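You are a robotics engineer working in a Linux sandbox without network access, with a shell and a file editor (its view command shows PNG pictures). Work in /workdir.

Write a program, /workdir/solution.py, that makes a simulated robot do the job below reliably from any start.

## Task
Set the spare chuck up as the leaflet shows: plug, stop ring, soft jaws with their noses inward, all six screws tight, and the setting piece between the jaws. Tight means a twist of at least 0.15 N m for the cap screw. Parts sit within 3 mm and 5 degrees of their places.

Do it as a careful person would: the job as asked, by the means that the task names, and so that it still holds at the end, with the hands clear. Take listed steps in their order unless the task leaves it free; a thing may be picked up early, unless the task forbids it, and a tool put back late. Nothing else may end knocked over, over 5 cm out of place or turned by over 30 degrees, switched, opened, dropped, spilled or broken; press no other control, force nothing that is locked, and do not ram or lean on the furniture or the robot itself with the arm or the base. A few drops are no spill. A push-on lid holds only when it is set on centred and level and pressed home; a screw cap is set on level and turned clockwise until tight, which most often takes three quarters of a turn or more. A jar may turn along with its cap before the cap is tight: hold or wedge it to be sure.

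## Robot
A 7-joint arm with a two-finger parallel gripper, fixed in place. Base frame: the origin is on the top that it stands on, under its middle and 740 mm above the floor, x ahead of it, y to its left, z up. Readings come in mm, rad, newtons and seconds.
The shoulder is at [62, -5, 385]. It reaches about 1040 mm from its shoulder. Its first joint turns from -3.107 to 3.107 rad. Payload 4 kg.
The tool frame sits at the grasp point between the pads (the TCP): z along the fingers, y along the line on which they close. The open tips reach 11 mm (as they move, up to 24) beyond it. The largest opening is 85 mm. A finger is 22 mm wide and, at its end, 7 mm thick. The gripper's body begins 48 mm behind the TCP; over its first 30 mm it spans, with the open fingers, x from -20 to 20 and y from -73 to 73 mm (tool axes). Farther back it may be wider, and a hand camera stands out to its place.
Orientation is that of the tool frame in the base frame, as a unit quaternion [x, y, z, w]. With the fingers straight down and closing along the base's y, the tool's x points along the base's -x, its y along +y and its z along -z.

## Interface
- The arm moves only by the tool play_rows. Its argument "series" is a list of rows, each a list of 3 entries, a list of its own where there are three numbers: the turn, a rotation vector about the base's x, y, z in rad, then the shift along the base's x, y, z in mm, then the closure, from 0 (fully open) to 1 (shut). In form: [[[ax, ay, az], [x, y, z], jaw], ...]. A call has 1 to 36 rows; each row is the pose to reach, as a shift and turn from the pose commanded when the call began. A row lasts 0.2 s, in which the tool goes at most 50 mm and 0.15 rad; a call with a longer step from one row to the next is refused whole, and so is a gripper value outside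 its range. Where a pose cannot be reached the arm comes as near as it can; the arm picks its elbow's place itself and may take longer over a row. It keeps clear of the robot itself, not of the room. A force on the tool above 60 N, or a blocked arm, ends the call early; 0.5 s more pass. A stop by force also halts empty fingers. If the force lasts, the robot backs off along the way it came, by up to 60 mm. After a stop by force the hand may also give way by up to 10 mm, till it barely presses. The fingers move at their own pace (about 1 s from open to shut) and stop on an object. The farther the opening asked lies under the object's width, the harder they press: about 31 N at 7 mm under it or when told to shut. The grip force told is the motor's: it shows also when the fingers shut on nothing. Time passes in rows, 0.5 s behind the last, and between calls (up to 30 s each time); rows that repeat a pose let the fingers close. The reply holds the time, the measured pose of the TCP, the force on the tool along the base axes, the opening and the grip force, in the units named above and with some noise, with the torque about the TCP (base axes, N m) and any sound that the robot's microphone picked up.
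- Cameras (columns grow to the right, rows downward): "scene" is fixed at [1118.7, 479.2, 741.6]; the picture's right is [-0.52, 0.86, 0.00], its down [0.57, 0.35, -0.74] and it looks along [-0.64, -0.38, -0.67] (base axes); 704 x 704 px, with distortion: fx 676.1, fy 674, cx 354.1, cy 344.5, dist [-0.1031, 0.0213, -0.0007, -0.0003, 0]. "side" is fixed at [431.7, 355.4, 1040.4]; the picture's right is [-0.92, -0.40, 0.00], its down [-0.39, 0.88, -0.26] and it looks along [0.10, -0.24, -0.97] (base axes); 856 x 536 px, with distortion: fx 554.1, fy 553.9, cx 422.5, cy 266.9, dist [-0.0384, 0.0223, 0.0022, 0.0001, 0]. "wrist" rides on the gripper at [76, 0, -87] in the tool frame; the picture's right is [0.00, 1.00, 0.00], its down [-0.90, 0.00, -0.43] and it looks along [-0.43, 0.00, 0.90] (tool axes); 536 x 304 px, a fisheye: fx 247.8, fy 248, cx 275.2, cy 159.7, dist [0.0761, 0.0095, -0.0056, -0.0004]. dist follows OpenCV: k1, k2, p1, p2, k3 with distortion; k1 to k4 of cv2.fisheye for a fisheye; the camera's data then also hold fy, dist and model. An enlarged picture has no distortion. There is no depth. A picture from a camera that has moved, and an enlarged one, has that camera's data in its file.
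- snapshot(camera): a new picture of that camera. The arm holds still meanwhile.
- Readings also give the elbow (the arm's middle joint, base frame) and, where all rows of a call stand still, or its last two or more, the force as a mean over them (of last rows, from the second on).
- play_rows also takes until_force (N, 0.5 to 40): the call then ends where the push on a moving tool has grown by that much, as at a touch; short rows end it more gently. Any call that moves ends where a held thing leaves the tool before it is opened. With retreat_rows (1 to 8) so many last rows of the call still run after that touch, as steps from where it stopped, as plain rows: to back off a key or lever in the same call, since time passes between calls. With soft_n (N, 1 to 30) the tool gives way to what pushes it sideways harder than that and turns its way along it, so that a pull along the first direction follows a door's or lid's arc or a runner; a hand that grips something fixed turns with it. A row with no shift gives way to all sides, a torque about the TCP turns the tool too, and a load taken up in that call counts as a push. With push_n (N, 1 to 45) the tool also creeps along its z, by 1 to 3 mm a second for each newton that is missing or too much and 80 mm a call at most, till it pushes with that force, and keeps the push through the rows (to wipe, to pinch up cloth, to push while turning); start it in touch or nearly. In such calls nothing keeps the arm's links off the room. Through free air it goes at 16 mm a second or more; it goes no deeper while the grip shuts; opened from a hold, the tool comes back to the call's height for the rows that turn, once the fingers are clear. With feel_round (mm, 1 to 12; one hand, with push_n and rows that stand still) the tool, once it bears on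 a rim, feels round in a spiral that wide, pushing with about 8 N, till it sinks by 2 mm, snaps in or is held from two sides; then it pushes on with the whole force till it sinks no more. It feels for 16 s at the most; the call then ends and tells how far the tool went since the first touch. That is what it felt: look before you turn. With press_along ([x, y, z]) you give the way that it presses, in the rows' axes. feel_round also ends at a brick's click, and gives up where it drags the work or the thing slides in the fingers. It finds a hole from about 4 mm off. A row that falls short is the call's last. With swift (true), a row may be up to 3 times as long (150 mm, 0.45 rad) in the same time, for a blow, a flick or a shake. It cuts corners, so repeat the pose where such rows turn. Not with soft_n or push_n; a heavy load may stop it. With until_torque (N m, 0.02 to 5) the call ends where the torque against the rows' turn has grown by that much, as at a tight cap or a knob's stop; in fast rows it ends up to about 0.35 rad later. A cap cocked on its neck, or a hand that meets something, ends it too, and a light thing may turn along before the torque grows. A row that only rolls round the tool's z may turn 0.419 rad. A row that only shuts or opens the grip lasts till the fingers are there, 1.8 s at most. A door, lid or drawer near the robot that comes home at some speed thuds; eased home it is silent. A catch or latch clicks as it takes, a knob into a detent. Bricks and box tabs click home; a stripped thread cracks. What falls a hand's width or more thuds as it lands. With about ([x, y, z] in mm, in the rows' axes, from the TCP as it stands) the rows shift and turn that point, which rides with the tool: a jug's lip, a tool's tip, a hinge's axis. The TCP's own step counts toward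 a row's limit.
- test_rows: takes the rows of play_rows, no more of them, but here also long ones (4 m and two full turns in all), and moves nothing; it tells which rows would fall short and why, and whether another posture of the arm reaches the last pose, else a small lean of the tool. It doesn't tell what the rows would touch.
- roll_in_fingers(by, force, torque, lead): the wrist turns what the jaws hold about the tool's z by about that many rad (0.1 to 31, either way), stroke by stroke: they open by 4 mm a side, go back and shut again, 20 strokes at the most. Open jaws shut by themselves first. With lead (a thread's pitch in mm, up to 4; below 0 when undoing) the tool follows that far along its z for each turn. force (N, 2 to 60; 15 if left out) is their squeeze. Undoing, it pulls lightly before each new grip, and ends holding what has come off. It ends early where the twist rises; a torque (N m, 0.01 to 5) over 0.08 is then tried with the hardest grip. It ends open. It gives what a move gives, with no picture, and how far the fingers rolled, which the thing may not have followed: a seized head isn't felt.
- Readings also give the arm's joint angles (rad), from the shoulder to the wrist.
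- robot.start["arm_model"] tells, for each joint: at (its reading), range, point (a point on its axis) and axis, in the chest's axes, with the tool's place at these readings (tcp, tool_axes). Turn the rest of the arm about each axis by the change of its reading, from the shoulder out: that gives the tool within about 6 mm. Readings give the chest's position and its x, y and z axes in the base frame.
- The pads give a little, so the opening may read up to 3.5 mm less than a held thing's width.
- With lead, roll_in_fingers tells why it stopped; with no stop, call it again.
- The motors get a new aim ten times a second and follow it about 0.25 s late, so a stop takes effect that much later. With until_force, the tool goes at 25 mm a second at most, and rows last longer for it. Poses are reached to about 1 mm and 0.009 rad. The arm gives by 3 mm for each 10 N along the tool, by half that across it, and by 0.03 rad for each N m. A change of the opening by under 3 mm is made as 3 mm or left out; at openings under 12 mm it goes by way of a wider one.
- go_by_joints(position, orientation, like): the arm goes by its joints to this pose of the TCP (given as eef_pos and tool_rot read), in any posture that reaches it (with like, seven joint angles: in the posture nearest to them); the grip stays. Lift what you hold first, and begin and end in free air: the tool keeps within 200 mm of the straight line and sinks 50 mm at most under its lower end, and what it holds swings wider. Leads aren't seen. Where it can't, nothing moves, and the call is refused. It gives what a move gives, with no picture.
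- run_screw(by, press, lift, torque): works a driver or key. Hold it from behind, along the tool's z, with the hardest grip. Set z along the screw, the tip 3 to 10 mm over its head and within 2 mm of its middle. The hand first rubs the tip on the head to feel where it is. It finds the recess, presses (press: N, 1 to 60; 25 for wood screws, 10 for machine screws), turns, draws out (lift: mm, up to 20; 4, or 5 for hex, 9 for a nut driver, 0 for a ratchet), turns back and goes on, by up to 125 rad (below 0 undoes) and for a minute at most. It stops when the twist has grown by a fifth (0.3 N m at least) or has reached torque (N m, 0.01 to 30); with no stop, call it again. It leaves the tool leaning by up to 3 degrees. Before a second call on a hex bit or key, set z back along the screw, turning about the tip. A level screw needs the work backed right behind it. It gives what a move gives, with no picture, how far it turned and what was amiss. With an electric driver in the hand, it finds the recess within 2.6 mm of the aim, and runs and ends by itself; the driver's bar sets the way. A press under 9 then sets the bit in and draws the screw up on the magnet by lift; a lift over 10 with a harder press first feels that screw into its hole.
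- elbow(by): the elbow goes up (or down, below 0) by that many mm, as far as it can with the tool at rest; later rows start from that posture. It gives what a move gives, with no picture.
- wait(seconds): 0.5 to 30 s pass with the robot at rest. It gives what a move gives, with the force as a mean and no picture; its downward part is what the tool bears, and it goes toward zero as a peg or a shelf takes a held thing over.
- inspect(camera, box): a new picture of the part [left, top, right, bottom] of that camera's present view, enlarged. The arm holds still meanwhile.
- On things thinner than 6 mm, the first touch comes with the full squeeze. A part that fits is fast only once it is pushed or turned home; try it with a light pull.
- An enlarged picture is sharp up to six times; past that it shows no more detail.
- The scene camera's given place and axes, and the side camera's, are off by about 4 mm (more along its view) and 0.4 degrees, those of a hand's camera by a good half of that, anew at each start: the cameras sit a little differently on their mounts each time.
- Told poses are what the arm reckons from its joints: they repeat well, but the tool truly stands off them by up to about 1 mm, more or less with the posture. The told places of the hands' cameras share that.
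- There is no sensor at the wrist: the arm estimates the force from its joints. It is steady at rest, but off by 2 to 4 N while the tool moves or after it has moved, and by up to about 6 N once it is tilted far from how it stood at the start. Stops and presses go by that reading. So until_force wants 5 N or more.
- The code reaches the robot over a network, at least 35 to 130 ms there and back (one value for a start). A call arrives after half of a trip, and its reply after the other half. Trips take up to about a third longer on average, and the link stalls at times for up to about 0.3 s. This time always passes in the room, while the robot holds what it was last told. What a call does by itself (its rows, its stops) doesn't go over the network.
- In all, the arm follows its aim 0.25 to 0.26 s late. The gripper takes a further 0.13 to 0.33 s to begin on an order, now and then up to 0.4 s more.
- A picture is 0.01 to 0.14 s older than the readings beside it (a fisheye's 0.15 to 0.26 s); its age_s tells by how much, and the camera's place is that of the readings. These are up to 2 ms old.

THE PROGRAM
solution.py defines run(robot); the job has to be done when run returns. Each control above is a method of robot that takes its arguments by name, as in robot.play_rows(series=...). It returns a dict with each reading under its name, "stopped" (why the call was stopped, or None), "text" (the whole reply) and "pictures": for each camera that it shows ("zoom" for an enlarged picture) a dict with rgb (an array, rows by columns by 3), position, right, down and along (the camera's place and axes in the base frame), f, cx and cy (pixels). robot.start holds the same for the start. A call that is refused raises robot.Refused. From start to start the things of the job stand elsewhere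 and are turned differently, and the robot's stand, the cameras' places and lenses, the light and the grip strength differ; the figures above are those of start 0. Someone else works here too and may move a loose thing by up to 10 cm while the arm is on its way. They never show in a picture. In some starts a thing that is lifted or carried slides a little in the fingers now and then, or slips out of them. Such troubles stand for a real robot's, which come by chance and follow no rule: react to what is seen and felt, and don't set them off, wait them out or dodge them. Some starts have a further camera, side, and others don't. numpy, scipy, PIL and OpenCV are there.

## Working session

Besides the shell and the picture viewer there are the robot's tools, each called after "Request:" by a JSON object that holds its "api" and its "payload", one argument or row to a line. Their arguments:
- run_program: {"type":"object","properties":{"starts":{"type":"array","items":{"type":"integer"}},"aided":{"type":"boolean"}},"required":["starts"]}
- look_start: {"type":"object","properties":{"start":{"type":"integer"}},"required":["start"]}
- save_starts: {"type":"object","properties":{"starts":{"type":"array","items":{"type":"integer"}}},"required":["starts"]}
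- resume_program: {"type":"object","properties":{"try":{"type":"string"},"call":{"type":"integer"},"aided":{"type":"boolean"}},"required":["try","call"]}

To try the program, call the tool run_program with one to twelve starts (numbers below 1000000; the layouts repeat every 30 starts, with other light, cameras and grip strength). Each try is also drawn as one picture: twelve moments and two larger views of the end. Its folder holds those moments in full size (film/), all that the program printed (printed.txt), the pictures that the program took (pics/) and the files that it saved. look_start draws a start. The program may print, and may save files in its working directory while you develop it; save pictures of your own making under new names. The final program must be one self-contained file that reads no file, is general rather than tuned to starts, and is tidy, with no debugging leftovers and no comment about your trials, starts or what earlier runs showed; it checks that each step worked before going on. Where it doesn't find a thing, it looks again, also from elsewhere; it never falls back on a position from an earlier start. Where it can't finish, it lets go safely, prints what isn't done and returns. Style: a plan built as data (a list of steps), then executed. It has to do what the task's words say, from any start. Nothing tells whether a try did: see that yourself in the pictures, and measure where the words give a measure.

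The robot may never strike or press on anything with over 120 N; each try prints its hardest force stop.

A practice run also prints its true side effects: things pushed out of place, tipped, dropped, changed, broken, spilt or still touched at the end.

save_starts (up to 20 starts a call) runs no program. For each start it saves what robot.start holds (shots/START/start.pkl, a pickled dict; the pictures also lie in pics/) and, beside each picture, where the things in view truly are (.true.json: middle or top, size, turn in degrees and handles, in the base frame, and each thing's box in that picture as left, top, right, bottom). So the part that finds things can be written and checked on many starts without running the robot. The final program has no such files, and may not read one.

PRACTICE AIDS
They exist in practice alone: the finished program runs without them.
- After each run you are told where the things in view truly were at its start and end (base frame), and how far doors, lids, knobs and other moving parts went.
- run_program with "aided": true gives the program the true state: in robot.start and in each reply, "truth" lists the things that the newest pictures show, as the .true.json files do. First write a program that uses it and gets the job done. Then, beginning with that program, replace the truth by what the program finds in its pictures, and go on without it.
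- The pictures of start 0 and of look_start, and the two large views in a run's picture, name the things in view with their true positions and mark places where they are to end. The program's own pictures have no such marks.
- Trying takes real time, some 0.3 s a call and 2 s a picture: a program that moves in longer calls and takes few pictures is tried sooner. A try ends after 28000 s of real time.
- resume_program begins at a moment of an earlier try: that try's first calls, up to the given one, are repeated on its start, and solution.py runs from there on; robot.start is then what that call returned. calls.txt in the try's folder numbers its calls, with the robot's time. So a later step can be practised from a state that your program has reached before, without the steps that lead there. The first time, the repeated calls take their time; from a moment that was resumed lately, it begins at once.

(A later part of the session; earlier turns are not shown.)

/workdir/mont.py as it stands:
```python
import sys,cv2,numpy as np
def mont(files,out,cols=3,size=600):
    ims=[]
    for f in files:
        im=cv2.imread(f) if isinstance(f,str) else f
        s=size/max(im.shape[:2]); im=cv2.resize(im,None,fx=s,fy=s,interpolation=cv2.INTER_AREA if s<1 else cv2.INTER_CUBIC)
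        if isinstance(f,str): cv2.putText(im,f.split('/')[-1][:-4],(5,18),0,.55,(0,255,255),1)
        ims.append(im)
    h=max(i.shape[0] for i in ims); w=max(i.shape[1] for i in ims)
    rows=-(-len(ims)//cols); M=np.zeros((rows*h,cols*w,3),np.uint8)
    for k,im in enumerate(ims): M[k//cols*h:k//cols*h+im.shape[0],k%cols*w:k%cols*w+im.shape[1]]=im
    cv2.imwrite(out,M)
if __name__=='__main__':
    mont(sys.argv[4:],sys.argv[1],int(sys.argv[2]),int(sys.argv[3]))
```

Request:
{"api": "run_program", "payload": {
  "starts": [1,2,3,6,8,9,11,12]
}}

```text
start 1: the program ran to its end; ended at 0 s after 0 calls; force stops 0; side effects: none; picture: runs/018_start1/film.png
truly, at the start (base frame, mm): bore plug middle [873.0, 65.0, 15.0], turned -63.0 degrees; stop ring middle [784.0, -107.0, 8.0], turned -15.0 degrees; setting piece middle [206.0, -95.0, 20.0], turned -38.0 degrees; soft jaw middle [719.0, 101.0, 14.0], turned 28.0 degrees; soft jaw middle [676.0, 10.0, 14.0], turned 166.0 degrees; soft jaw middle [702.0, -116.0, 14.0], turned -5.0 degrees; cap screw middle [337.0, 133.0, 23.0], turned 0.0 degrees; cap screw middle [305.0, 133.0, 23.0], turned 0.0 degrees; cap screw middle [273.0, 133.0, 23.0], turned 0.0 degrees; cap screw middle [337.0, 97.0, 23.0], turned 0.0 degrees; cap screw middle [305.0, 97.0, 23.0], turned 0.0 degrees; cap screw middle [273.0, 97.0, 23.0], turned 0.0 degrees; leaflet middle [562.0, -273.0, 133.0], turned -175.0 degrees; t-handle hex key middle [320.0, -50.0, 64.0], turned 180.0 degrees; jaw blank carton middle [60.0, -355.0, 42.0], turned 175.0 degrees
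truly, at the end (base frame, mm): bore plug middle [873.0, 65.0, 15.0], turned -63.0 degrees; stop ring middle [784.0, -107.0, 8.0], turned -15.0 degrees; setting piece middle [206.0, -95.0, 20.0], turned -38.0 degrees; soft jaw middle [719.0, 101.0, 14.0], turned 28.0 degrees; soft jaw middle [676.0, 10.0, 14.0], turned 166.0 degrees; soft jaw middle [702.0, -116.0, 14.0], turned -5.0 degrees; cap screw middle [337.0, 133.0, 23.0], turned 0.0 degrees; cap screw middle [305.0, 133.0, 23.0], turned 0.0 degrees; cap screw middle [273.0, 133.0, 23.0], turned 0.0 degrees; cap screw middle [337.0, 97.0, 23.0], turned 0.0 degrees; cap screw middle [305.0, 97.0, 23.0], turned 0.0 degrees; cap screw middle [273.0, 97.0, 23.0], turned 0.0 degrees; leaflet middle [562.0, -273.0, 133.0], turned -175.0 degrees; t-handle hex key middle [320.0, -50.0, 64.0], turned 180.0 degrees; jaw blank carton middle [60.0, -355.0, 42.0], turned 175.0 degrees
Trying to find and measure the chuck: there is no free way for the hand.
Trying to find and measure the chuck: there is no free way for the hand.
Trying to find and measure the chuck: there is no free way for the hand.
Trying to find and measure the chuck: there is no free way for the hand.
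Trying to find and measure the chuck: there is no free way for the hand.
Not done: find and measure the chuck; find the parts; put the plug in the bore; put the stop ring on the plug;

start 2: the program ran to its end; ended at 1245 s after 485 calls; force stops 0; side effects: none; picture: runs/018_start2/film.png
truly, at the start (base frame, mm): bore plug middle [559.0, 652.0, 15.0], turned 72.0 degrees; stop ring middle [667.0, 495.0, 8.0], turned 16.0 degrees; setting piece middle [194.0, 60.0, 20.0], turned 26.0 degrees; soft jaw middle [444.0, 521.0, 14.0], turned 68.0 degrees; soft jaw middle [541.0, 516.0, 14.0], turned -134.0 degrees; soft jaw middle [592.0, 386.0, 14.0], turned -31.0 degrees; cap screw middle [180.0, 297.0, 23.0], turned 45.0 degrees; cap screw middle [157.0, 274.0, 23.0], turned 45.0 degrees; cap screw middle [134.0, 252.0, 23.0], turned 45.0 degrees; cap screw middle [205.0, 271.0, 23.0], turned 45.0 degrees; cap screw middle [182.0, 249.0, 23.0], turned 45.0 degrees; cap screw middle [160.0, 226.0, 23.0], turned 45.0 degrees; t-handle hex key middle [297.0, 155.0, 64.0], turned -135.0 degrees; leaflet middle [636.0, 169.0, 133.0], turned -139.0 degrees
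truly, at the end (base frame, mm): bore plug middle [410.0, 325.0, 69.0], turned -94.0 degrees; stop ring middle [410.0, 325.0, 78.0], turned -14.0 degrees; setting piece middle [411.0, 325.0, 106.0], turned 76.0 degrees; soft jaw middle [451.0, 284.0, 93.0], turned -45.0 degrees; soft jaw middle [425.0, 381.0, 93.0], turned 75.0 degrees; soft jaw middle [354.0, 310.0, 93.0], turned -165.0 degrees; cap screw middle [339.0, 306.0, 89.0], turned -121.0 degrees; cap screw middle [429.0, 397.0, 89.0], turned -126.0 degrees; cap screw middle [463.0, 273.0, 89.0], turned -126.0 degrees; cap screw middle [366.0, 313.0, 89.0], turned -122.0 degrees; cap screw middle [422.0, 370.0, 89.0], turned -110.0 degrees; cap screw middle [443.0, 293.0, 89.0], turned -153.0 degrees; t-handle hex key middle [298.0, 156.0, 64.0], turned -135.0 degrees; leaflet middle [636.0, 169.0, 133.0], turned -139.0 degrees
The chuck is set up.

start 3: the program ran to its end; ended at 257 s after 135 calls; force stops 0; side effects: none; picture: runs/018_start3/film.png
truly, at the start (base frame, mm): bore plug middle [208.0, -250.0, 15.0], turned 175.0 degrees; stop ring middle [175.0, -19.0, 8.0], turned 30.0 degrees; setting piece middle [840.0, -76.0, 20.0], turned 154.0 degrees; soft jaw middle [283.0, -213.0, 14.0], turned 179.0 degrees; soft jaw middle [366.0, -248.0, 14.0], turned 18.0 degrees; soft jaw middle [322.0, 7.0, 14.0], turned -150.0 degrees; cap screw middle [663.0, -233.0, 23.0], turned 180.0 degrees; cap screw middle [695.0, -233.0, 23.0], turned 180.0 degrees; cap screw middle [727.0, -233.0, 23.0], turned 180.0 degrees; cap screw middle [663.0, -197.0, 23.0], turned 180.0 degrees; cap screw middle [695.0, -197.0, 23.0], turned 180.0 degrees; cap screw middle [727.0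, -197.0, 23.0], turned 180.0 degrees
truly, at the end (base frame, mm): bore plug middle [480.0, -90.0, 69.0], turned -134.0 degrees; stop ring middle [480.0, -90.0, 78.0], turned 15.0 degrees; setting piece middle [840.0, -76.0, 20.0], turned 154.0 degrees; soft jaw middle [480.0, -32.0, 93.0], turned 90.0 degrees; soft jaw middle [530.0, -119.0, 93.0], turned -30.0 degrees; soft jaw middle [261.0, -212.0, 14.0], turned -90.0 degrees; cap screw middle [663.0, -233.0, 23.0], turned 180.0 degrees; cap screw middle [695.0, -233.0, 23.0], turned 180.0 degrees; cap screw middle [727.0, -233.0, 23.0], turned 180.0 degrees; cap screw middle [663.0, -197.0, 23.0], turned 180.0 degrees; cap screw middle [695.0, -197.0, 23.0], turned 180.0 degrees; cap screw middle [727.0, -197.0, 23.0], turned 180.0 degrees
Trying to set soft jaw 3, nose inward: the soft jaw slipped out of the fingers.
Trying to set soft jaw 3, nose inward: there is no free way for the hand.
Trying to set soft jaw 3, nose inward: there is no free way for the hand.
Trying to set soft jaw 3, nose inward: there is no free way for the hand.
Trying to set soft jaw 3, nose inward: there is no free way for the hand.
Not done: set soft jaw 3, nose inward; put in screw 1; put in screw 2; put in screw 3; put in screw 4; put in

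start 6: the program ran to its end; ended at 501 s after 263 calls; force stops 0; side effects: none; picture: runs/018_start6/film.png
truly, at the start (base frame, mm): bore plug middle [866.0, 82.0, 15.0], turned -11.0 degrees; stop ring middle [836.0, -82.0, 8.0], turned 117.0 degrees; setting piece middle [163.0, -102.0, 20.0], turned -23.0 degrees; soft jaw middle [586.0, 170.0, 14.0], turned -11.0 degrees; soft jaw middle [736.0, 106.0, 14.0], turned -180.0 degrees; soft jaw middle [739.0, -24.0, 14.0], turned 30.0 degrees; cap screw middle [337.0, 133.0, 23.0], turned 0.0 degrees; cap screw middle [305.0, 133.0, 23.0], turned 0.0 degrees; cap screw middle [273.0, 133.0, 23.0], turned 0.0 degrees; cap screw middle [337.0, 97.0, 23.0], turned 0.0 degrees; cap screw middle [305.0, 97.0, 23.0], turned 0.0 degrees; cap screw middle [273.0, 97.0, 23.0], turned 0.0 degrees; t-handle hex key middle [320.0, -50.0, 64.0], turned 180.0 degrees
truly, at the end (base frame, mm): bore plug middle [520.0, -10.0, 69.0], turned -11.0 degrees; stop ring middle [520.0, -10.0, 78.0], turned 121.0 degrees; setting piece middle [163.0, -102.0, 20.0], turned -23.0 degrees; soft jaw middle [470.0, 19.0, 93.0], turned 150.0 degrees; soft jaw middle [570.0, 19.0, 93.0], turned 30.0 degrees; soft jaw middle [520.0, -68.0, 93.0], turned -90.0 degrees; cap screw middle [337.0, 133.0, 23.0], turned 0.0 degrees; cap screw middle [282.0, 105.0, 24.0], turned 134.0 degrees; cap screw middle [584.0, 27.0, 95.0], turned 103.0 degrees; cap screw middle [337.0, 97.0, 23.0], turned 0.0 degrees; cap screw middle [480.0, 13.0, 95.0], turned -15.0 degrees; cap screw middle [560.0, 13.0, 95.0], turned -21.0 degrees; t-handle hex key middle [320.0, -50.0, 64.0], turned 180.0 degrees; leaflet middle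 [443.0, -256.0, 133.0], turned 167.0 degrees
Trying to put the stop ring on the plug: the stop ring slipped out of the fingers.
Trying to put in screw 2: the screw slipped out of the fingers.
Trying to put in screw 4: the screw slipped out of the fingers.
Trying to put in screw 4: the fingers did not get hold of the screw.
Trying to put in screw 4: the fingers did not get hold of the screw.
Trying to put in screw 4: the fingers did not get hold of the screw.
Trying to put in screw 4: the fingers did not get hold of the screw.
Not done: put in screw 4; put in screw 5; put in screw 6; take the key; tighten screw 1; tighten screw 2; tigh

start 8: the program ran to its end; ended at 1400 s after 567 calls; force stops 0; side effects: none; picture: runs/018_start8/film.png
truly, at the start (base frame, mm): bore plug middle [856.0, 107.0, 15.0], turned 5.0 degrees; stop ring middle [826.0, -80.0, 8.0], turned 25.0 degrees; setting piece middle [164.0, 54.0, 20.0], turned 1.0 degrees; soft jaw middle [611.0, 130.0, 14.0], turned -20.0 degrees; soft jaw middle [742.0, 71.0, 14.0], turned -166.0 degrees; soft jaw middle [695.0, -87.0, 14.0], turned -40.0 degrees; cap screw middle [426.0, 173.0, 5.0], turned 19.0 degrees; cap screw middle [305.0, 133.0, 23.0], turned 0.0 degrees; cap screw middle [273.0, 133.0, 23.0], turned 0.0 degrees; cap screw middle [337.0, 97.0, 23.0], turned 0.0 degrees; cap screw middle [305.0, 97.0, 23.0], turned 0.0 degrees; cap screw middle [273.0, 97.0, 23.0], turned 0.0 degrees
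truly, at the end (base frame, mm): bore plug middle [520.0, -10.0, 69.0], turned 3.0 degrees; stop ring middle [520.0, -10.0, 78.0], turned 5.0 degrees; setting piece middle [520.0, -10.0, 106.0], turned 3.0 degrees; soft jaw middle [520.0, -68.0, 93.0], turned -90.0 degrees; soft jaw middle [570.0, 19.0, 93.0], turned 30.0 degrees; soft jaw middle [470.0, 19.0, 93.0], turned 150.0 degrees; cap screw middle [520.0, -84.0, 89.0], turned 8.0 degrees; cap screw middle [456.0, 27.0, 89.0], turned -166.0 degrees; cap screw middle [584.0, 27.0, 89.0], turned -175.0 degrees; cap screw middle [520.0, -56.0, 90.0], turned -25.0 degrees; cap screw middle [480.0, 13.0, 89.0], turned -162.0 degrees; cap screw middle [560.0, 13.0, 89.0], turned 163.0 degrees; t-handle hex key middle [320.0, -50.0, 64.0], turned 0.0 degrees; leaflet middle [539.0, -321.0, 133.0], turned -178.0 degrees
Trying to put the key back in its stand: the key slipped out of the fingers.
The chuck is set up.

start 9: the program ran to its end; ended at 1317 s after 555 calls; force stops 0; side effects: none; picture: runs/018_start9/film.png
truly, at the start (base frame, mm): bore plug middle [851.0, 99.0, 15.0], turned 74.0 degrees; stop ring middle [842.0, -14.0, 8.0], turned -10.0 degrees; setting piece middle [159.0, 53.0, 20.0], turned -8.0 degrees; soft jaw middle [663.0, 136.0, 14.0], turned 35.0 degrees; soft jaw middle [730.0, 57.0, 14.0], turned -154.0 degrees; soft jaw middle [720.0, -60.0, 14.0], turned -9.0 degrees; cap screw middle [337.0, 133.0, 23.0], turned 0.0 degrees; cap screw middle [305.0, 133.0, 23.0], turned 0.0 degrees; cap screw middle [273.0, 133.0, 23.0], turned 0.0 degrees; cap screw middle [337.0, 97.0, 23.0], turned 0.0 degrees; cap screw middle [305.0, 97.0, 23.0], turned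 0.0 degrees; cap screw middle [273.0, 97.0, 23.0], turned 0.0 degrees; leaflet middle [620.0, -273.0, 133.0], turned 174.0 degrees; t-handle hex key middle [320.0, -50.0, 64.0], turned 180.0 degrees
truly, at the end (base frame, mm): bore plug middle [520.0, -10.0, 69.0], turned 96.0 degrees; stop ring middle [520.0, -10.0, 78.0], turned -43.0 degrees; setting piece middle [520.0, -10.0, 106.0], turned 14.0 degrees; soft jaw middle [470.0, 19.0, 93.0], turned 150.0 degrees; soft jaw middle [520.0, -68.0, 93.0], turned -90.0 degrees; soft jaw middle [570.0, 19.0, 93.0], turned 30.0 degrees; cap screw middle [520.0, -84.0, 89.0], turned -170.0 degrees; cap screw middle [456.0, 27.0, 89.0], turned -164.0 degrees; cap screw middle [584.0, 27.0, 89.0], turned -162.0 degrees; cap screw middle [520.0, -56.0, 89.0], turned -166.0 degrees; cap screw middle [480.0, 13.0, 89.0], turned -155.0 degrees; cap screw middle [560.0, 13.0, 89.0], turned -173.0 degrees; t-handle hex key middle [320.0, -51.0, 64.0], turned -179.0 degrees; leaflet middle [620.0, -273.0, 133.0], turned 174.0 degrees
Trying to put the plug in the bore: the plug slipped out of the fingers.
Trying to put the plug in the bore: the plug slipped out of the fingers.
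The chuck is set up.

start 11: the program ran to its end; ended at 1695 s after 798 calls; force stops 0; side effects: none; picture: runs/018_start11/film.png
truly, at the start (base frame, mm): bore plug middle [824.0, 84.0, 15.0], turned -10.0 degrees; stop ring middle [839.0, -6.0, 8.0], turned -99.0 degrees; setting piece middle [246.0, 40.0, 20.0], turned -2.0 degrees; soft jaw middle [638.0, 117.0, 14.0], turned -13.0 degrees; soft jaw middle [745.0, 15.0, 14.0], turned -87.0 degrees; soft jaw middle [728.0, -78.0, 14.0], turned -15.0 degrees; cap screw middle [337.0, 133.0, 23.0], turned 0.0 degrees; cap screw middle [305.0, 133.0, 23.0], turned 0.0 degrees; cap screw middle [273.0, 133.0, 23.0], turned 0.0 degrees; cap screw middle [337.0, 97.0, 23.0], turned 0.0 degrees; cap screw middle [305.0, 97.0, 23.0], turned 0.0 degrees; cap screw middle [273.0, 97.0, 23.0], turned 0.0 degrees; t-handle hex key middle [320.0, -50.0, 64.0], turned 180.0 degrees; leaflet middle [607.0, -275.0, 133.0], turned -173.0 degrees
truly, at the end (base frame, mm): bore plug middle [520.0, -10.0, 69.0], turned -13.0 degrees; stop ring middle [520.0, -10.0, 78.0], turned -132.0 degrees; setting piece middle [520.0, -10.0, 106.0], turned 0.0 degrees; soft jaw middle [520.0, -68.0, 93.0], turned -90.0 degrees; soft jaw middle [570.0, 19.0, 93.0], turned 30.0 degrees; soft jaw middle [470.0, 19.0, 93.0], turned 150.0 degrees; cap screw middle [520.0, -84.0, 89.0], turned 176.0 degrees; cap screw middle [456.0, 27.0, 89.0], turned -164.0 degrees; cap screw middle [584.0, 27.0, 89.0], turned -163.0 degrees; cap screw middle [520.0, -56.0, 89.0], turned -156.0 degrees; cap screw middle [480.0, 13.0, 89.0], turned -162.0 degrees; cap screw middle [560.0, 13.0, 89.0], turned 176.0 degrees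; t-handle hex key middle [320.0, -50.0, 64.0], turned 2.0 degrees; leaflet middle [607.0, -275.0, 133.0], turned -173.0 degrees
Trying to tighten screw 5: the key does not find the socket.
Trying to tighten screw 6: the key does not find the socket.
The chuck is set up.

start 12: the program ran to its end; ended at 1208 s after 504 calls; force stops 0; side effects: none; picture: runs/018_start12/film.png
truly, at the start (base frame, mm): bore plug middle [540.0, 594.0, 15.0], turned 11.0 degrees; stop ring middle [711.0, 468.0, 8.0], turned 42.0 degrees; setting piece middle [207.0, 57.0, 20.0], turned 84.0 degrees; soft jaw middle [405.0, 606.0, 14.0], turned 48.0 degrees; soft jaw middle [412.0, 498.0, 14.0], turned 179.0 degrees; soft jaw middle [534.0, 483.0, 14.0], turned 61.0 degrees; cap screw middle [180.0, 297.0, 23.0], turned 45.0 degrees; cap screw middle [157.0, 274.0, 23.0], turned 45.0 degrees; cap screw middle [134.0, 252.0, 23.0], turned 45.0 degrees; cap screw middle [205.0, 271.0, 23.0], turned 45.0 degrees; cap screw middle [182.0, 249.0, 23.0], turned 45.0 degrees; cap screw middle [160.0, 226.0, 23.0], turned 45.0 degrees; t-handle hex key middle [297.0, 155.0, 64.0], turned -135.0 degrees
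truly, at the end (base frame, mm): bore plug middle [410.0, 325.0, 69.0], turned -3.0 degrees; stop ring middle [410.0, 325.0, 78.0], turned 26.0 degrees; setting piece middle [410.0, 326.0, 106.0], turned 131.0 degrees; soft jaw middle [452.0, 284.0, 93.0], turned -45.0 degrees; soft jaw middle [354.0, 310.0, 93.0], turned -165.0 degrees; soft jaw middle [425.0, 381.0, 93.0], turned 75.0 degrees; cap screw middle [339.0, 306.0, 89.0], turned -126.0 degrees; cap screw middle [429.0, 397.0, 89.0], turned -127.0 degrees; cap screw middle [463.0, 273.0, 89.0], turned -136.0 degrees; cap screw middle [366.0, 313.0, 89.0], turned -122.0 degrees; cap screw middle [422.0, 370.0, 89.0], turned -110.0 degrees; cap screw middle [443.0, 293.0, 89.0], turned -106.0 degrees; t-handle hex key middle [297.0, 155.0, 64.0], turned -135.0 degrees; leaflet middle [549.0, 70.0, 133.0], turned -152.0 degrees
The chuck is set up.
```

```bash
cd /workdir && head -12 runs/018_start1/log.txt | cut -c1-200; echo; awk '/== set soft jaw 3/,0' runs/018_start3/log.txt | cut -c1-200 | head -60
```

```text
== find and measure the chuck  (call 0, t 0, wall 0)
  o001 measure_chuck PLATE q0.79 at [522.77 -13.58  -0.  ] rv[ 0.  -0.   0.5] d[-1.19 -0.47 -0.  ] dr[ 0.  -0.   0.5] 
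Trying to find and measure the chuck: there is no free way for the hand.
== find and measure the chuck  (call 0, t 0, wall 3)
  o002 measure_chuck PLATE q0.79 at [522.77 -13.58  -0.  ] rv[ 0.  -0.   0.5] d[-1.19 -0.47 -0.  ] dr[ 0.  -0.   0.5] 
Trying to find and measure the chuck: there is no free way for the hand.
== find and measure the chuck  (call 0, t 0, wall 4)
  o003 measure_chuck PLATE q0.79 at [522.77 -13.58  -0.  ] rv[ 0.  -0.   0.5] d[-1.19 -0.47 -0.  ] dr[ 0.  -0.   0.5] 
Trying to find and measure the chuck: there is no free way for the hand.
== find and measure the chuck  (call 0, t 0, wall 6)
  o004 measure_chuck PLATE q0.79 at [522.77 -13.58  -0.  ] rv[ 0.  -0.   0.5] d[-1.19 -0.47 -0.  ] dr[ 0.  -0.   0.5] 
Trying to find and measure the chuck: there is no free way for the hand.

== set soft jaw 3, nose inward  (call 89, t 146, wall 134)
  plan JAW_UP w30 [320.5   6.7  29.4] yaw-148 tilt0 -> JAW_UP [ 429. -120.   79.] drop0 cpu0.0
    #90 t153.1 go_b [320.7   7.2 150.6] yaw-148 tilt0 e[ 0.2  0.4 -0.3] F[2.2, 0.1, 2.7] Mz0.00 w36.8 q3,7[-0.   0.5]  
    #91 t154.5 play4 [320.1   6.3  74.4] yaw-148 tilt0 e[-0.4 -0.5 -0. ] F[2.0, 0.0, 1.1] Mz-0.03 w36.8 q3,7[0.  0.5]  
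    #92 t155.7 play1 [320.1   6.2  74.4] yaw-148 tilt0 e[-0.4 -0.6 -0. ] F[1.8, 0.0, 0.9] Mz-0.05 w44.8 q3,7[0.  0.5]  
  o022 examine JAW q0.78 at [321.54   6.35  -0.15] rv[   0.     0.  -149.4] d[ 0.19 -0.93  0.  ] dr[ 0.  -0.  -1.4] 
  plan JAW_UP w30 [320.7   5.8  29.4] yaw-149 tilt-0 -> JAW_UP [ 429. -120.   79.] drop0 cpu0.0
    #94 t158.7 play10 [321.1   5.4  29.2] yaw-149 tilt0 e[ 0.4 -0.4 -0.2] F[-1.2, 1.5, 2.1] Mz0.02 w44.8 q3,7[0.  0.5]  
    #95 t160.6 play1 [320.9   5.8  29.4] yaw-149 tilt0 e[ 0.2 -0.  -0. ] F[-1.0, 1.2, 2.6] Mz0.03 w30.0 q3,7[0.  0.5]  
    #96 t162.1 play3 [320.4   5.4  69.5] yaw-149 tilt0 e[-0.3 -0.4  0.1] F[0.5, 1.0, 2.3] Mz-0.10 w0.0 q3,7[0.  0.5] stopped in row 3: the held thing left the tool; the commanded pose is  
    #97 t163.2 wait [320.6   5.4  69.5] yaw-149 tilt0 e[0.2 0.  0. ] F[0.5, 1.0, 1.9] Mz-0.10 w0.0 q3,7[0.  0.5]  
    #98 t164.8 play1 [320.5   5.4  69.5] yaw-149 tilt0 e[0.1 0.  0. ] F[0.5, 0.7, 1.9] Mz-0.11 w36.8 q3,7[0.  0.5]  
Trying to set soft jaw 3, nose inward: the soft jaw slipped out of the fingers.
== set soft jaw 3, nose inward  (call 98, t 165, wall 144)
    #99 t171.7 go_b [349.6   7.4 173.9] yaw-0 tilt-25 e[-0.5  0.2  0.4] F[-0.4, 0.1, 2.3] Mz-0.09 w36.8 q3,7[-0.7  2.6]  
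    #100 t173.3 play1 [349.6   7.4 173.8] yaw-0 tilt-25 e[-0.5  0.2  0.3] F[-0.6, 0.0, 2.5] Mz-0.09 w85.2 q3,7[-0.7  2.6]  
  peaks JAW_UP cpu0.5 ['[338. -31.  18.] 0.48', '[338. -25.  18.] 0.42', '[386. -16.  28.] 0.34', '[431.  80.  33.] 0.34']
  peaks TOPPLED2 cpu0.4 ['[338. -25.  15.] 0.74', '[338. -28.  15.] 0.69', '[383. -16.  25.] 0.43', '[323. -31.  15.] 0.41']
  peaks TOPPLED3 cpu0.4 ['[341. -34.  15.] 0.75', '[338. -25.  15.] 0.60', '[404.   2.  25.] 0.52', '[377.  89.  42.] 0.43']
  peaks TOPPLED4 cpu0.2 ['[389.   2.  40.] 0.47', '[329. -25.  30.] 0.37', '[329. -34.  30.] 0.36', '[ 383. -139.   40.] 0.35']
  peaks TOPPLED5 cpu0.3 ['[338. -31.  16.] 0.50', '[338. -25.  16.] 0.43', '[443.  83.  38.] 0.34', '[320.  98.  55.] 0.33']
  o024 level_fit JAW q0.85 at [334.46 -14.99  14.85] rv[ -21.   116.1 -116.1] d[-0.55  1.88  0.  ] dr[ 0.   0.  -1.1] TOPPLED3<-TOPPLED3 0.75 cpu0.7
  plan TOPPLED3 w28 [338.4 -28.5  28.6] yaw-159 tilt0 -> TOPPLED3 [ 274. -209.   15.] drop0 cpu1.5
    #103 t184.6 go_b [338.5 -28.5  73.6] yaw-160 tilt-0 e[ 0.1 -0.   0. ] F[0.8, 2.8, 1.3] Mz0.06 w85.2 q3,7[-0.   0.6]  
    #104 t186.2 play1 [338.5 -28.5  73.5] yaw-160 tilt-0 e[ 0.1 -0.  -0.1] F[0.8, 2.4, 1.5] Mz0.07 w42.0 q3,7[-0.   0.6]  
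  o025 examine JAW q0.86 at [333.83 -14.75  14.85] rv[ -21.2  116.  -116. ] d[-0.6   0.25  0.  ] dr[ 0.  -0.   0.2] 
  o026 examine6 JAW q0.86 at [334.21 -14.6   15.49] rv[ -20.1  115.8 -115.7] d[-0.25  0.4   0.65] dr[ 0.2 -0.8  0. ] 
  plan TOPPLED3 w28 [337.8 -28.2  28.6] yaw-159 tilt-0 -> TOPPLED3 [ 274. -209.   15.] drop0 cpu1.7
    #106 t190.9 play10 [337.8 -27.9  28.4] yaw-160 tilt-0 e[-0.   0.3 -0.2] F[-0.1, 2.8, 1.1] Mz-0.06 w42.0 q3,7[-0.   0.6]  
    #107 t192.3 play1 [337.8 -27.8  28.2] yaw-159 tilt0 e[-0.   0.4 -0.4] F[0.3, 1.8, 1.0] Mz0.02 w28.0 q3,7[-0.   0.6]  
    #108 t193.6 play3 [337.6 -28.   69.2] yaw-159 tilt-0 e[-0.2  0.2  0.6] F[1.5, 1.2, 0.6] Mz0.05 w28.0 q3,7[-0.   0.6]  
    #109 t194.9 play1 [337.3 -28.   80.4] yaw-159 tilt-0 e[-0.5  0.2  0.2] F[1.8, -1.0, -0.9] Mz-0.06 w28.0 q3,7[0.  0.6]  
    #110 t198.9 go_b [ 259.4 -210.8   80.1] yaw-257 tilt-0 e[-0.4  0.1 -0.1] F[1.5, 2.3, -0.7] Mz0.02 w28.0 q3,7[ 0.  -0.4]  
    #111 t200.1 play3 [ 259.4 -210.9   40.5] yaw-257 tilt-0 e[-0.4 -0.  -0.7] F[1.1, 1.4, 0.3] Mz-0.02 w28.0 q3,7[-0.  -0.4]  
  o027 check_hold JAW q0.91 at [ 273.22 -208.41   27.66] rv[-62.9 -78.9  79.3] d[-0.14 -0.   -0.48] dr[ 0.   0.4 -0.1] 
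    #113 t201.8 play4 [ 260.1 -211.6   31.3] yaw-257 tilt-0 e[ 0.2 -0.6 -0.3] F[1.1, -0.5, 0.5] Mz-0.02 w28.0 q3,7[-0.  -0.4]  
    #114 t203.3 play3 [ 260.1 -210.8   28.2] yaw-257 tilt-0 e[0.2 0.2 3.1] F[1.8, 0.1, 1.8] Mz-0.02 w28.0 q3,7[-0.  -0.4] stopped in row 3: the force on the tool changed by as much as was aske 
    #115 t204.6 play1 [ 260.1 -210.8   28.2] yaw-257 tilt-0 e[0.2 0.2 0. ] F[1.7, 0.1, 1.6] Mz-0.02 w35.6 q3,7[-0.  -0.4]  
    #116 t205.8 play3 [ 259.8 -210.8   73.2] yaw-257 tilt-0 e[-0.1  0.2  0. ] F[1.1, -0.3, 1.2] Mz-0.05 w35.6 q3,7[ 0.  -0.4]  
  plan TOPPLED3 w60 [ 250.4 -214.    26.4] yaw13 tilt38 -> JAW_UP [ 260. -212.   -0.] drop0 cpu0.6
    #117 t207.1 play1 [ 259.6 -210.3   93.4] yaw-257 tilt-0 e[-0.3  0.7  0.4] F[1.0, 0.7, 1.4] Mz-0.07 w35.6 q3,7[ 0.  -0.4]  
    #118 t212.1 go_b [ 223.9 -220.6   94.8] yaw14 tilt38 e[ 0.4 -0.1 -0.1] F[1.3, 0.2, 2.2] Mz0.06 w35.6 q3,7[0.  0.3]  
    #119 t213.3 play3 [ 223.  -220.2   61.7] yaw14 tilt38 e[-0.5  0.3 -0.1] F[1.5, 0.3, 4.2] Mz0.13 w35.6 q3,7[0.  0.5]  
    #120 t214.9 play1 [ 223.2 -220.4   62. ] yaw13 tilt38 e[-0.3  0.1  0.2] F[1.5, 1.4, 3.9] Mz-0.04 w74.4 q3,7[0.  0.5]  
  o028 examine JAW q0.75 at [ 275.44 -208.35   14.85] rv[-62.6 -78.8  78.8] d[1.77 0.22 0.  ] dr[-0.   0.  -0.3] 
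  o029 examine6 JAW q0.93 at [ 274.62 -208.68   15.26] rv[-62.9 -78.4  78.8] d[ 0.92 -0.02  0.43] dr[-0.3  0.  -0.6] 
  plan TOPPLED3 w60 [ 251.3 -213.9   26.8] yaw13 tilt38 -> JAW_UP [ 260. -212.   -0.] drop0 cpu0.6
    #122 t218.5 play10 [ 251.5 -213.5   27.1] yaw13 tilt38 e[0.2 0.4 0.3] F[0.5, -0.6, 3.6] Mz0.04 w74.4 q3,7[0.  0.7]  
    #123 t220.7 play1 [ 251.1 -213.7   27.4] yaw13 tilt38 e[-0.2  0.2  0.6] F[0.5, -0.3, 5.4] Mz0.08 w60.0 q3,7[0.  0.7]  
    #124 t221.9 play3 [ 251.2 -213.6   66.8] yaw13 tilt38 e[-0.1  0.3  0. ] F[1.8, 1.4, 1.3] Mz-0.05 w60.0 q3,7[-0.   0.6]  
    #125 t223.0 play2 [ 251.2 -213.7   97.1] yaw13 tilt38 e[-0.1  0.2 -0. ] F[1.1, 1.5, -0.2] Mz-0.08 w60.0 q3,7[-0.   0.4]  
    #126 t228.3 go_b [ 208.  -217.4   91.6] yaw-84 tilt-1 e[-0.3 -0.3  0.2] F[0.2, 0.6, 1.0] Mz-0.07 w60.0 q3,7[ 0.  -1.1]  
    #127 t233.6 go_b [ 175.  -212.3   94.2] yaw-180 tilt-52 e[ 0.2 -0.6  0.1] F[0.9, 0.4, 3.9] Mz-0.01 w60.0 q3,7[ 0.1 -2.6]  
    #128 t235.2 play5 [ 247.9 -211.1   36.7] yaw-180 tilt-52 e[-0.   0.6 -0.2] F[-0.5, 0.9, 2.0] Mz-0.09 w60.0 q3,7[-0.1 -2.3]  
  o030 check_hold JAW q0.92 at [ 259.42 -211.02   12.75] rv[  0.3  -0.1 -89.7] d[-0.38 -0.01 -0.59] dr[ 0.2 -0.  -0.2] 
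    #130 t236.9 play4 [ 248.8 -212.    28.2] yaw-180 tilt-52 e[ 0.5 -0.3 -0.2] F[0.3, 1.5, 3.4] Mz-0.21 w60.0 q3,7[-0.1 -2.3]  
    #131 t238.1 play3 [ 248.3 -211.7   23.5] yaw-180 tilt-52 e[-0.   0.   1.6] F[-0.1, 0.4, 9.0] Mz-0.14 w60.0 q3,7[-0.1 -2.3]  
    #132 t239.8 play1 [ 248.2 -211.6   23.5] yaw-180 tilt-52 e[-0.1  0.1  1.6] F[1.0, 0.6, 3.6] Mz-0.08 w67.6 q3,7[-0.1 -2.3]  
    #133 t241.0 play3 [ 248.2 -211.3   67.2] yaw-180 tilt-52 e[-0.1  0.4  0.3] F[1.1, 0.6, 1.2] Mz-0.01 w67.6 q3,7[-0.1 -2.3]  
  plan JAW_UP w30 [ 260.  -212.7   29.4] yaw90 tilt-0 -> JAW_UP [ 429. -120.   79.] drop0 cpu0.0
```

```bash
cd /workdir && awk '/== put in screw 4/,0' runs/018_start6/log.txt | cut -c1-200 | grep -v "peaks" | head -64
```

```text
== put in screw 4  (call 201, t 370, wall 305)
  plan SCREW_IN_BLOCK w13 [304.2 132.9  54.9] yaw-180 tilt-0 -> SCREW_IN_BLOCK [456.  27.  78.] drop7 cpu0.1
    #202 t372.9 go_b [304.1 133.   99.7] yaw-180 tilt0 e[-0.1  0.1 -0.2] F[1.2, -0.9, 0.8] Mz0.02 w19.6 q3,7[ 0.  -0.4]  
    #203 t374.2 play1 [304.1 133.1  99.7] yaw-180 tilt0 e[-0.1  0.2 -0.2] F[1.3, -0.7, 0.8] Mz0.01 w22.9 q3,7[ 0.  -0.4]  
  o049 examine SCREW q0.84 at [305.02 132.84   6.  ] rv[-0.  -0.   0.1] d[ 0.79 -0.1   0.  ] dr[-0.  -0.   0.1] 
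  plan SCREW_IN_BLOCK w13 [305.  132.8  54.9] yaw-180 tilt-0 -> SCREW_IN_BLOCK [456.  27.  78.] drop7 cpu0.1
    #205 t377.0 play10 [305.3 132.5  54.7] yaw-180 tilt0 e[ 0.3 -0.3 -0.2] F[1.0, -1.1, -2.1] Mz-0.06 w22.9 q3,7[-0.  -0.4]  
    #206 t378.3 play1 [305.4 132.5  54.6] yaw-180 tilt0 e[ 0.4 -0.3 -0.3] F[1.3, -1.0, -1.3] Mz-0.05 w13.1 q3,7[-0.  -0.4]  
    #207 t379.4 play3 [304.8 133.   95.2] yaw-180 tilt0 e[-0.2  0.2  0.3] F[1.8, -1.0, -0.1] Mz0.00 w13.1 q3,7[ 0.  -0.4]  
    #208 t380.5 play1 [305.1 133.  101. ] yaw-180 tilt0 e[0.1 0.2 0.4] F[1.7, -1.8, 0.3] Mz0.03 w11.5 q3,7[ 0.  -0.4]  
    #209 t381.1 go_b [305.3 133.1 100.9] yaw-180 tilt0 e[-36.1 106.3   0.3] F[1.7, -1.8, 0.3] Mz0.02 w0.0 q3,7[ 0.  -0.4] the held thing left the tool; the commanded pose is now the measured o 
    #210 t382.2 wait [305.2 133.1 100.9] yaw-180 tilt0 e[-0.1  0.   0. ] F[1.7, -1.9, 0.3] Mz0.04 w0.0 q3,7[ 0.  -0.4]  
    #211 t383.5 play1 [305.2 133.1 100.8] yaw-180 tilt0 e[-0.1  0.  -0.1] F[1.7, -1.8, 0.3] Mz0.04 w20.0 q3,7[ 0.  -0.4]  
Trying to put in screw 4: the screw slipped out of the fingers.
== put in screw 4  (call 211, t 384, wall 313)
    #212 t385.5 go_b [316.4 141.2 190.8] yaw-150 tilt-10 e[ 0.5  0.4 -0. ] F[1.8, -2.6, 0.4] Mz0.06 w20.0 q3,7[-0.1 -0. ]  
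    #213 t387.3 play1 [315.6 140.8 190.4] yaw-150 tilt-10 e[-0.3 -0.  -0.4] F[1.6, -0.8, -0.3] Mz0.03 w85.1 q3,7[-0.1 -0. ]  
  o050 search SCREW q0.51 at [277.    98.96   5.99] rv[ 0.   0.  -1.1] d[ 4.72  2.08 -0.  ] dr[ 0.   0.  -1.2] 
  plan SCREW_IN_BLOCK w13 [278.9 100.   55.9] yaw-151 tilt6 -> SCREW_IN_BLOCK [456.  27.  78.] drop7 cpu0.2
    #216 t389.2 go_b [282.7 102.5 100.2] yaw-151 tilt6 e[-0.3  0.2 -0.5] F[0.9, -1.3, 0.5] Mz-0.01 w85.1 q3,7[-0.  0.]  
    #217 t391.0 play1 [283.  102.5 100.5] yaw-151 tilt6 e[-0.   0.2 -0.2] F[0.5, -1.5, 0.3] Mz-0.04 w22.0 q3,7[-0.  0.]  
  o051 examine SCREW q0.58 at [279.17  99.58   5.99] rv[ 0.  -0.  -1.8] d[2.16 0.61 0.  ] dr[ 0.  -0.  -0.7] 
  plan SCREW_IN_BLOCK w13 [281.1 100.6  55.9] yaw-152 tilt6 -> SCREW_IN_BLOCK [456.  27.  78.] drop7 cpu0.2
    #219 t393.8 play10 [281.2 100.7  55.7] yaw-152 tilt6 e[ 0.1  0.1 -0.2] F[1.1, -1.9, 0.0] Mz0.09 w22.0 q3,7[0. 0.]  
    #220 t395.1 play1 [281.2 100.7  55.6] yaw-152 tilt6 e[ 0.1  0.1 -0.3] F[1.1, -1.8, 0.1] Mz0.10 w0.0 q3,7[0. 0.]  
    #221 t396.5 play1 [281.2 100.7  55.6] yaw-152 tilt6 e[ 0.1  0.1 -0.3] F[1.1, -1.8, 0.0] Mz0.09 w22.0 q3,7[0. 0.]  
    #222 t397.4 play2 [284.6 102.6 101.5] yaw-152 tilt6 e[-0.6 -0.2  0.8] F[1.0, -2.9, -0.5] Mz-0.08 w22.0 q3,7[-0.  0.]  
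Trying to put in screw 4: the fingers did not get hold of the screw.
== put in screw 4  (call 222, t 397, wall 323)
    #223 t405.7 go_b [295.2 125.8 188.3] yaw60 tilt-25 e[-0.3  0.3 -0.3] F[1.3, -1.9, -0.4] Mz-0.02 w22.0 q3,7[ 0.5 -2.6]  
    #224 t407.5 play1 [295.8 125.3 188.5] yaw60 tilt-25 e[ 0.3 -0.2 -0.1] F[1.6, -2.3, -0.5] Mz-0.04 w85.1 q3,7[ 0.5 -2.6]  
  o052 search SCREW q0.57 at [272.62  94.7    5.99] rv[ 0.  -0.  -2.7] d[ 0.34 -2.18  0.  ] dr[ 0.  -0.  -2.8] 
  plan SCREW_IN_BLOCK w13 [274.5  95.7  55.9] yaw-153 tilt6 -> SCREW_IN_BLOCK [456.  27.  78.] drop7 cpu0.3
    #227 t416.3 go_b [278.9  97.5 100.7] yaw-153 tilt6 e[ 0.2 -0.3  0. ] F[2.6, -1.1, 0.3] Mz-0.08 w85.1 q3,7[0. 0.]  
    #228 t418.0 play1 [279.1  97.6 100.6] yaw-153 tilt6 e[ 0.4 -0.2 -0.1] F[1.9, -0.6, 0.3] Mz-0.09 w22.0 q3,7[0. 0.]  
  o053 examine SCREW q0.45 at [278.99  99.41   5.99] rv[ 0.   0.  10.3] d[6.37 4.7  0.  ] dr[ 0.  0. 13.] 
  plan SCREW_IN_BLOCK w13 [280.9 100.3  55.9] yaw-155 tilt6 -> SCREW_IN_BLOCK [456.  27.  78.] drop7 cpu0.2
    #230 t420.9 play10 [281.2 100.1  56. ] yaw-155 tilt6 e[ 0.3 -0.2  0.1] F[1.9, -1.8, -0.1] Mz-0.04 w22.0 q3,7[-0. -0.]  
    #231 t422.2 play1 [281.4 100.3  56. ] yaw-155 tilt6 e[ 0.5 -0.   0.1] F[2.1, -1.9, -0.1] Mz-0.04 w0.0 q3,7[-0. -0.]  
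    #232 t423.4 play1 [281.5 100.4  55.9] yaw-155 tilt6 e[ 0.6  0.1 -0. ] F[2.0, -2.0, -0.1] Mz-0.04 w22.0 q3,7[-0. -0.]  
    #233 t424.3 play2 [285.2 102.6 100.5] yaw-155 tilt6 e[ 0.   0.3 -0.2] F[1.2, -1.8, -0.3] Mz-0.06 w22.0 q3,7[-0. -0.]  
Trying to put in screw 4: the fingers did not get hold of the screw.
== put in screw 4  (call 233, t 424, wall 336)
    #234 t432.6 go_b [295.8 125.1 188.4] yaw60 tilt-25 e[ 0.5 -0.3 -0.2] F[0.7, -2.4, -0.3] Mz0.01 w22.0 q3,7[ 0.5 -2.6]  
    #235 t434.3 play1 [295.5 125.6 188.3] yaw60 tilt-25 e[ 0.2  0.2 -0.3] F[0.2, -1.8, -1.7] Mz0.04 w85.1 q3,7[ 0.5 -2.6]  
  o054 search SCREW q0.56 at [272.28  95.12   5.99] rv[-0.  -0.   7.8] d[ 0.   -1.77  0.  ] dr[-0.  -0.   7.7] 
  plan SCREW_IN_BLOCK w13 [274.3  95.9  55.9] yaw-157 tilt6 -> SCREW_IN_BLOCK [456.  27.  78.] drop7 cpu0.3
    #238 t443.0 go_b [279.2  97.5 100.2] yaw-157 tilt6 e[ 0.6 -0.3 -0.5] F[2.3, -2.1, 0.7] Mz-0.04 w85.1 q3,7[-0.  -0.1]  
    #239 t444.8 play1 [278.8  98.  100.1] yaw-157 tilt6 e[ 0.2  0.2 -0.6] F[0.7, -0.2, 0.3] Mz-0.04 w21.6 q3,7[-0.  -0.1]  
  o055 examine SCREW q0.39 at [279.25  98.69   5.99] rv[ 0.  -0.   9.7] d[6.97 3.57 0.  ] dr[ 0. -0.  2.] 
    #241 t453.1 go_b [288.4 121.4 187.9] yaw60 tilt-25 e[-0.2  0.3 -0.7] F[1.0, -1.5, -0.2] Mz-0.03 w21.6 q3,7[ 0.5 -2.6]  
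    #242 t454.9 play1 [288.8 121.1 187.9] yaw60 tilt-25 e[ 0.2  0.  -0.7] F[1.1, -1.5, -1.5] Mz-0.02 w85.1 q3,7[ 0.5 -2.6]  
  o056 search SCREW q0.46 at [273.45  97.32   5.99] rv[-0.  -0.  -1.5] d[1.17 0.43 0.  ] dr[-0.  -0.  -1.6] 
  plan SCREW_IN_BLOCK w13 [275.3  98.3  55.9] yaw-151 tilt6 -> SCREW_IN_BLOCK [456.  27.  78.] drop7 cpu0.4
    #245 t463.8 go_b [279.3 100.1 100.7] yaw-151 tilt6 e[-0.2 -0.5  0. ] F[1.1, -1.0, -1.5] Mz0.05 w85.1 q3,7[-0. -0.]  
    #246 t465.6 play1 [279.8 100.4 100.7] yaw-151 tilt6 e[ 0.3 -0.2  0. ] F[1.4, -1.6, -0.1] Mz0.05 w22.3 q3,7[-0. -0.]  
  o057 examine SCREW q0.49 at [278.8   99.59   5.99] rv[ 0.   0.  -1.4] d[5.35 2.27 0.  ] dr[0.  0.  0.1] 
  plan SCREW_IN_BLOCK w13 [280.7 100.6  55.9] yaw-151 tilt6 -> SCREW_IN_BLOCK [456.  27.  78.] drop7 cpu0.1
    #248 t468.3 play10 [281.1 100.4  55.7] yaw-151 tilt6 e[ 0.4 -0.2 -0.2] F[1.5, -0.4, -0.4] Mz0.04 w22.3 q3,7[ 0. -0.]  
    #249 t469.7 play1 [281.2 100.5  55.5] yaw-151 tilt6 e[ 0.5 -0.1 -0.4] F[1.3, -0.6, 0.2] Mz0.03 w0.0 q3,7[ 0. -0.]  
    #250 t471.0 play1 [281.2 100.5  55.5] yaw-151 tilt6 e[ 0.5 -0.1 -0.4] F[1.3, -0.6, 0.2] Mz0.03 w22.0 q3,7[ 0. -0.]  
    #251 t471.9 play2 [284.  103.  101.1] yaw-151 tilt6 e[-0.8  0.1  0.4] F[1.6, -1.2, -1.1] Mz-0.01 w22.0 q3,7[-0. -0.]  
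Trying to put in screw 4: the fingers did not get hold of the screw.
== put in screw 4  (call 251, t 472, wall 358)
```

```bash
cd /workdir && cd runs/018_start6 && ls o04[89]* o05* && python3 /workdir/mont.py /workdir/tmp/m.png 4 380 o050* o051* o052* o053* o055* o056* o057* film/*11* 2>&1 | tail -1; ls film | head -20
```

```text
o048_confirm_SCREW.jpg
o049_examine_SCREW.jpg
o050_search_SCREW.jpg
o051_examine_SCREW.jpg
o052_search_SCREW.jpg
o053_examine_SCREW.jpg
o054_search_SCREW.jpg
o055_examine_SCREW.jpg
o056_search_SCREW.jpg
o057_examine_SCREW.jpg
o058_search_SCREW.jpg
o059_examine_SCREW.jpg
00_0s.png
01_23s.png
02_54s.png
03_94s.png
04_115s.png
05_146s.png
06_172s.png
07_233s.png
08_281s.png
09_354s.png
10_416s.png
11_501s.png
```

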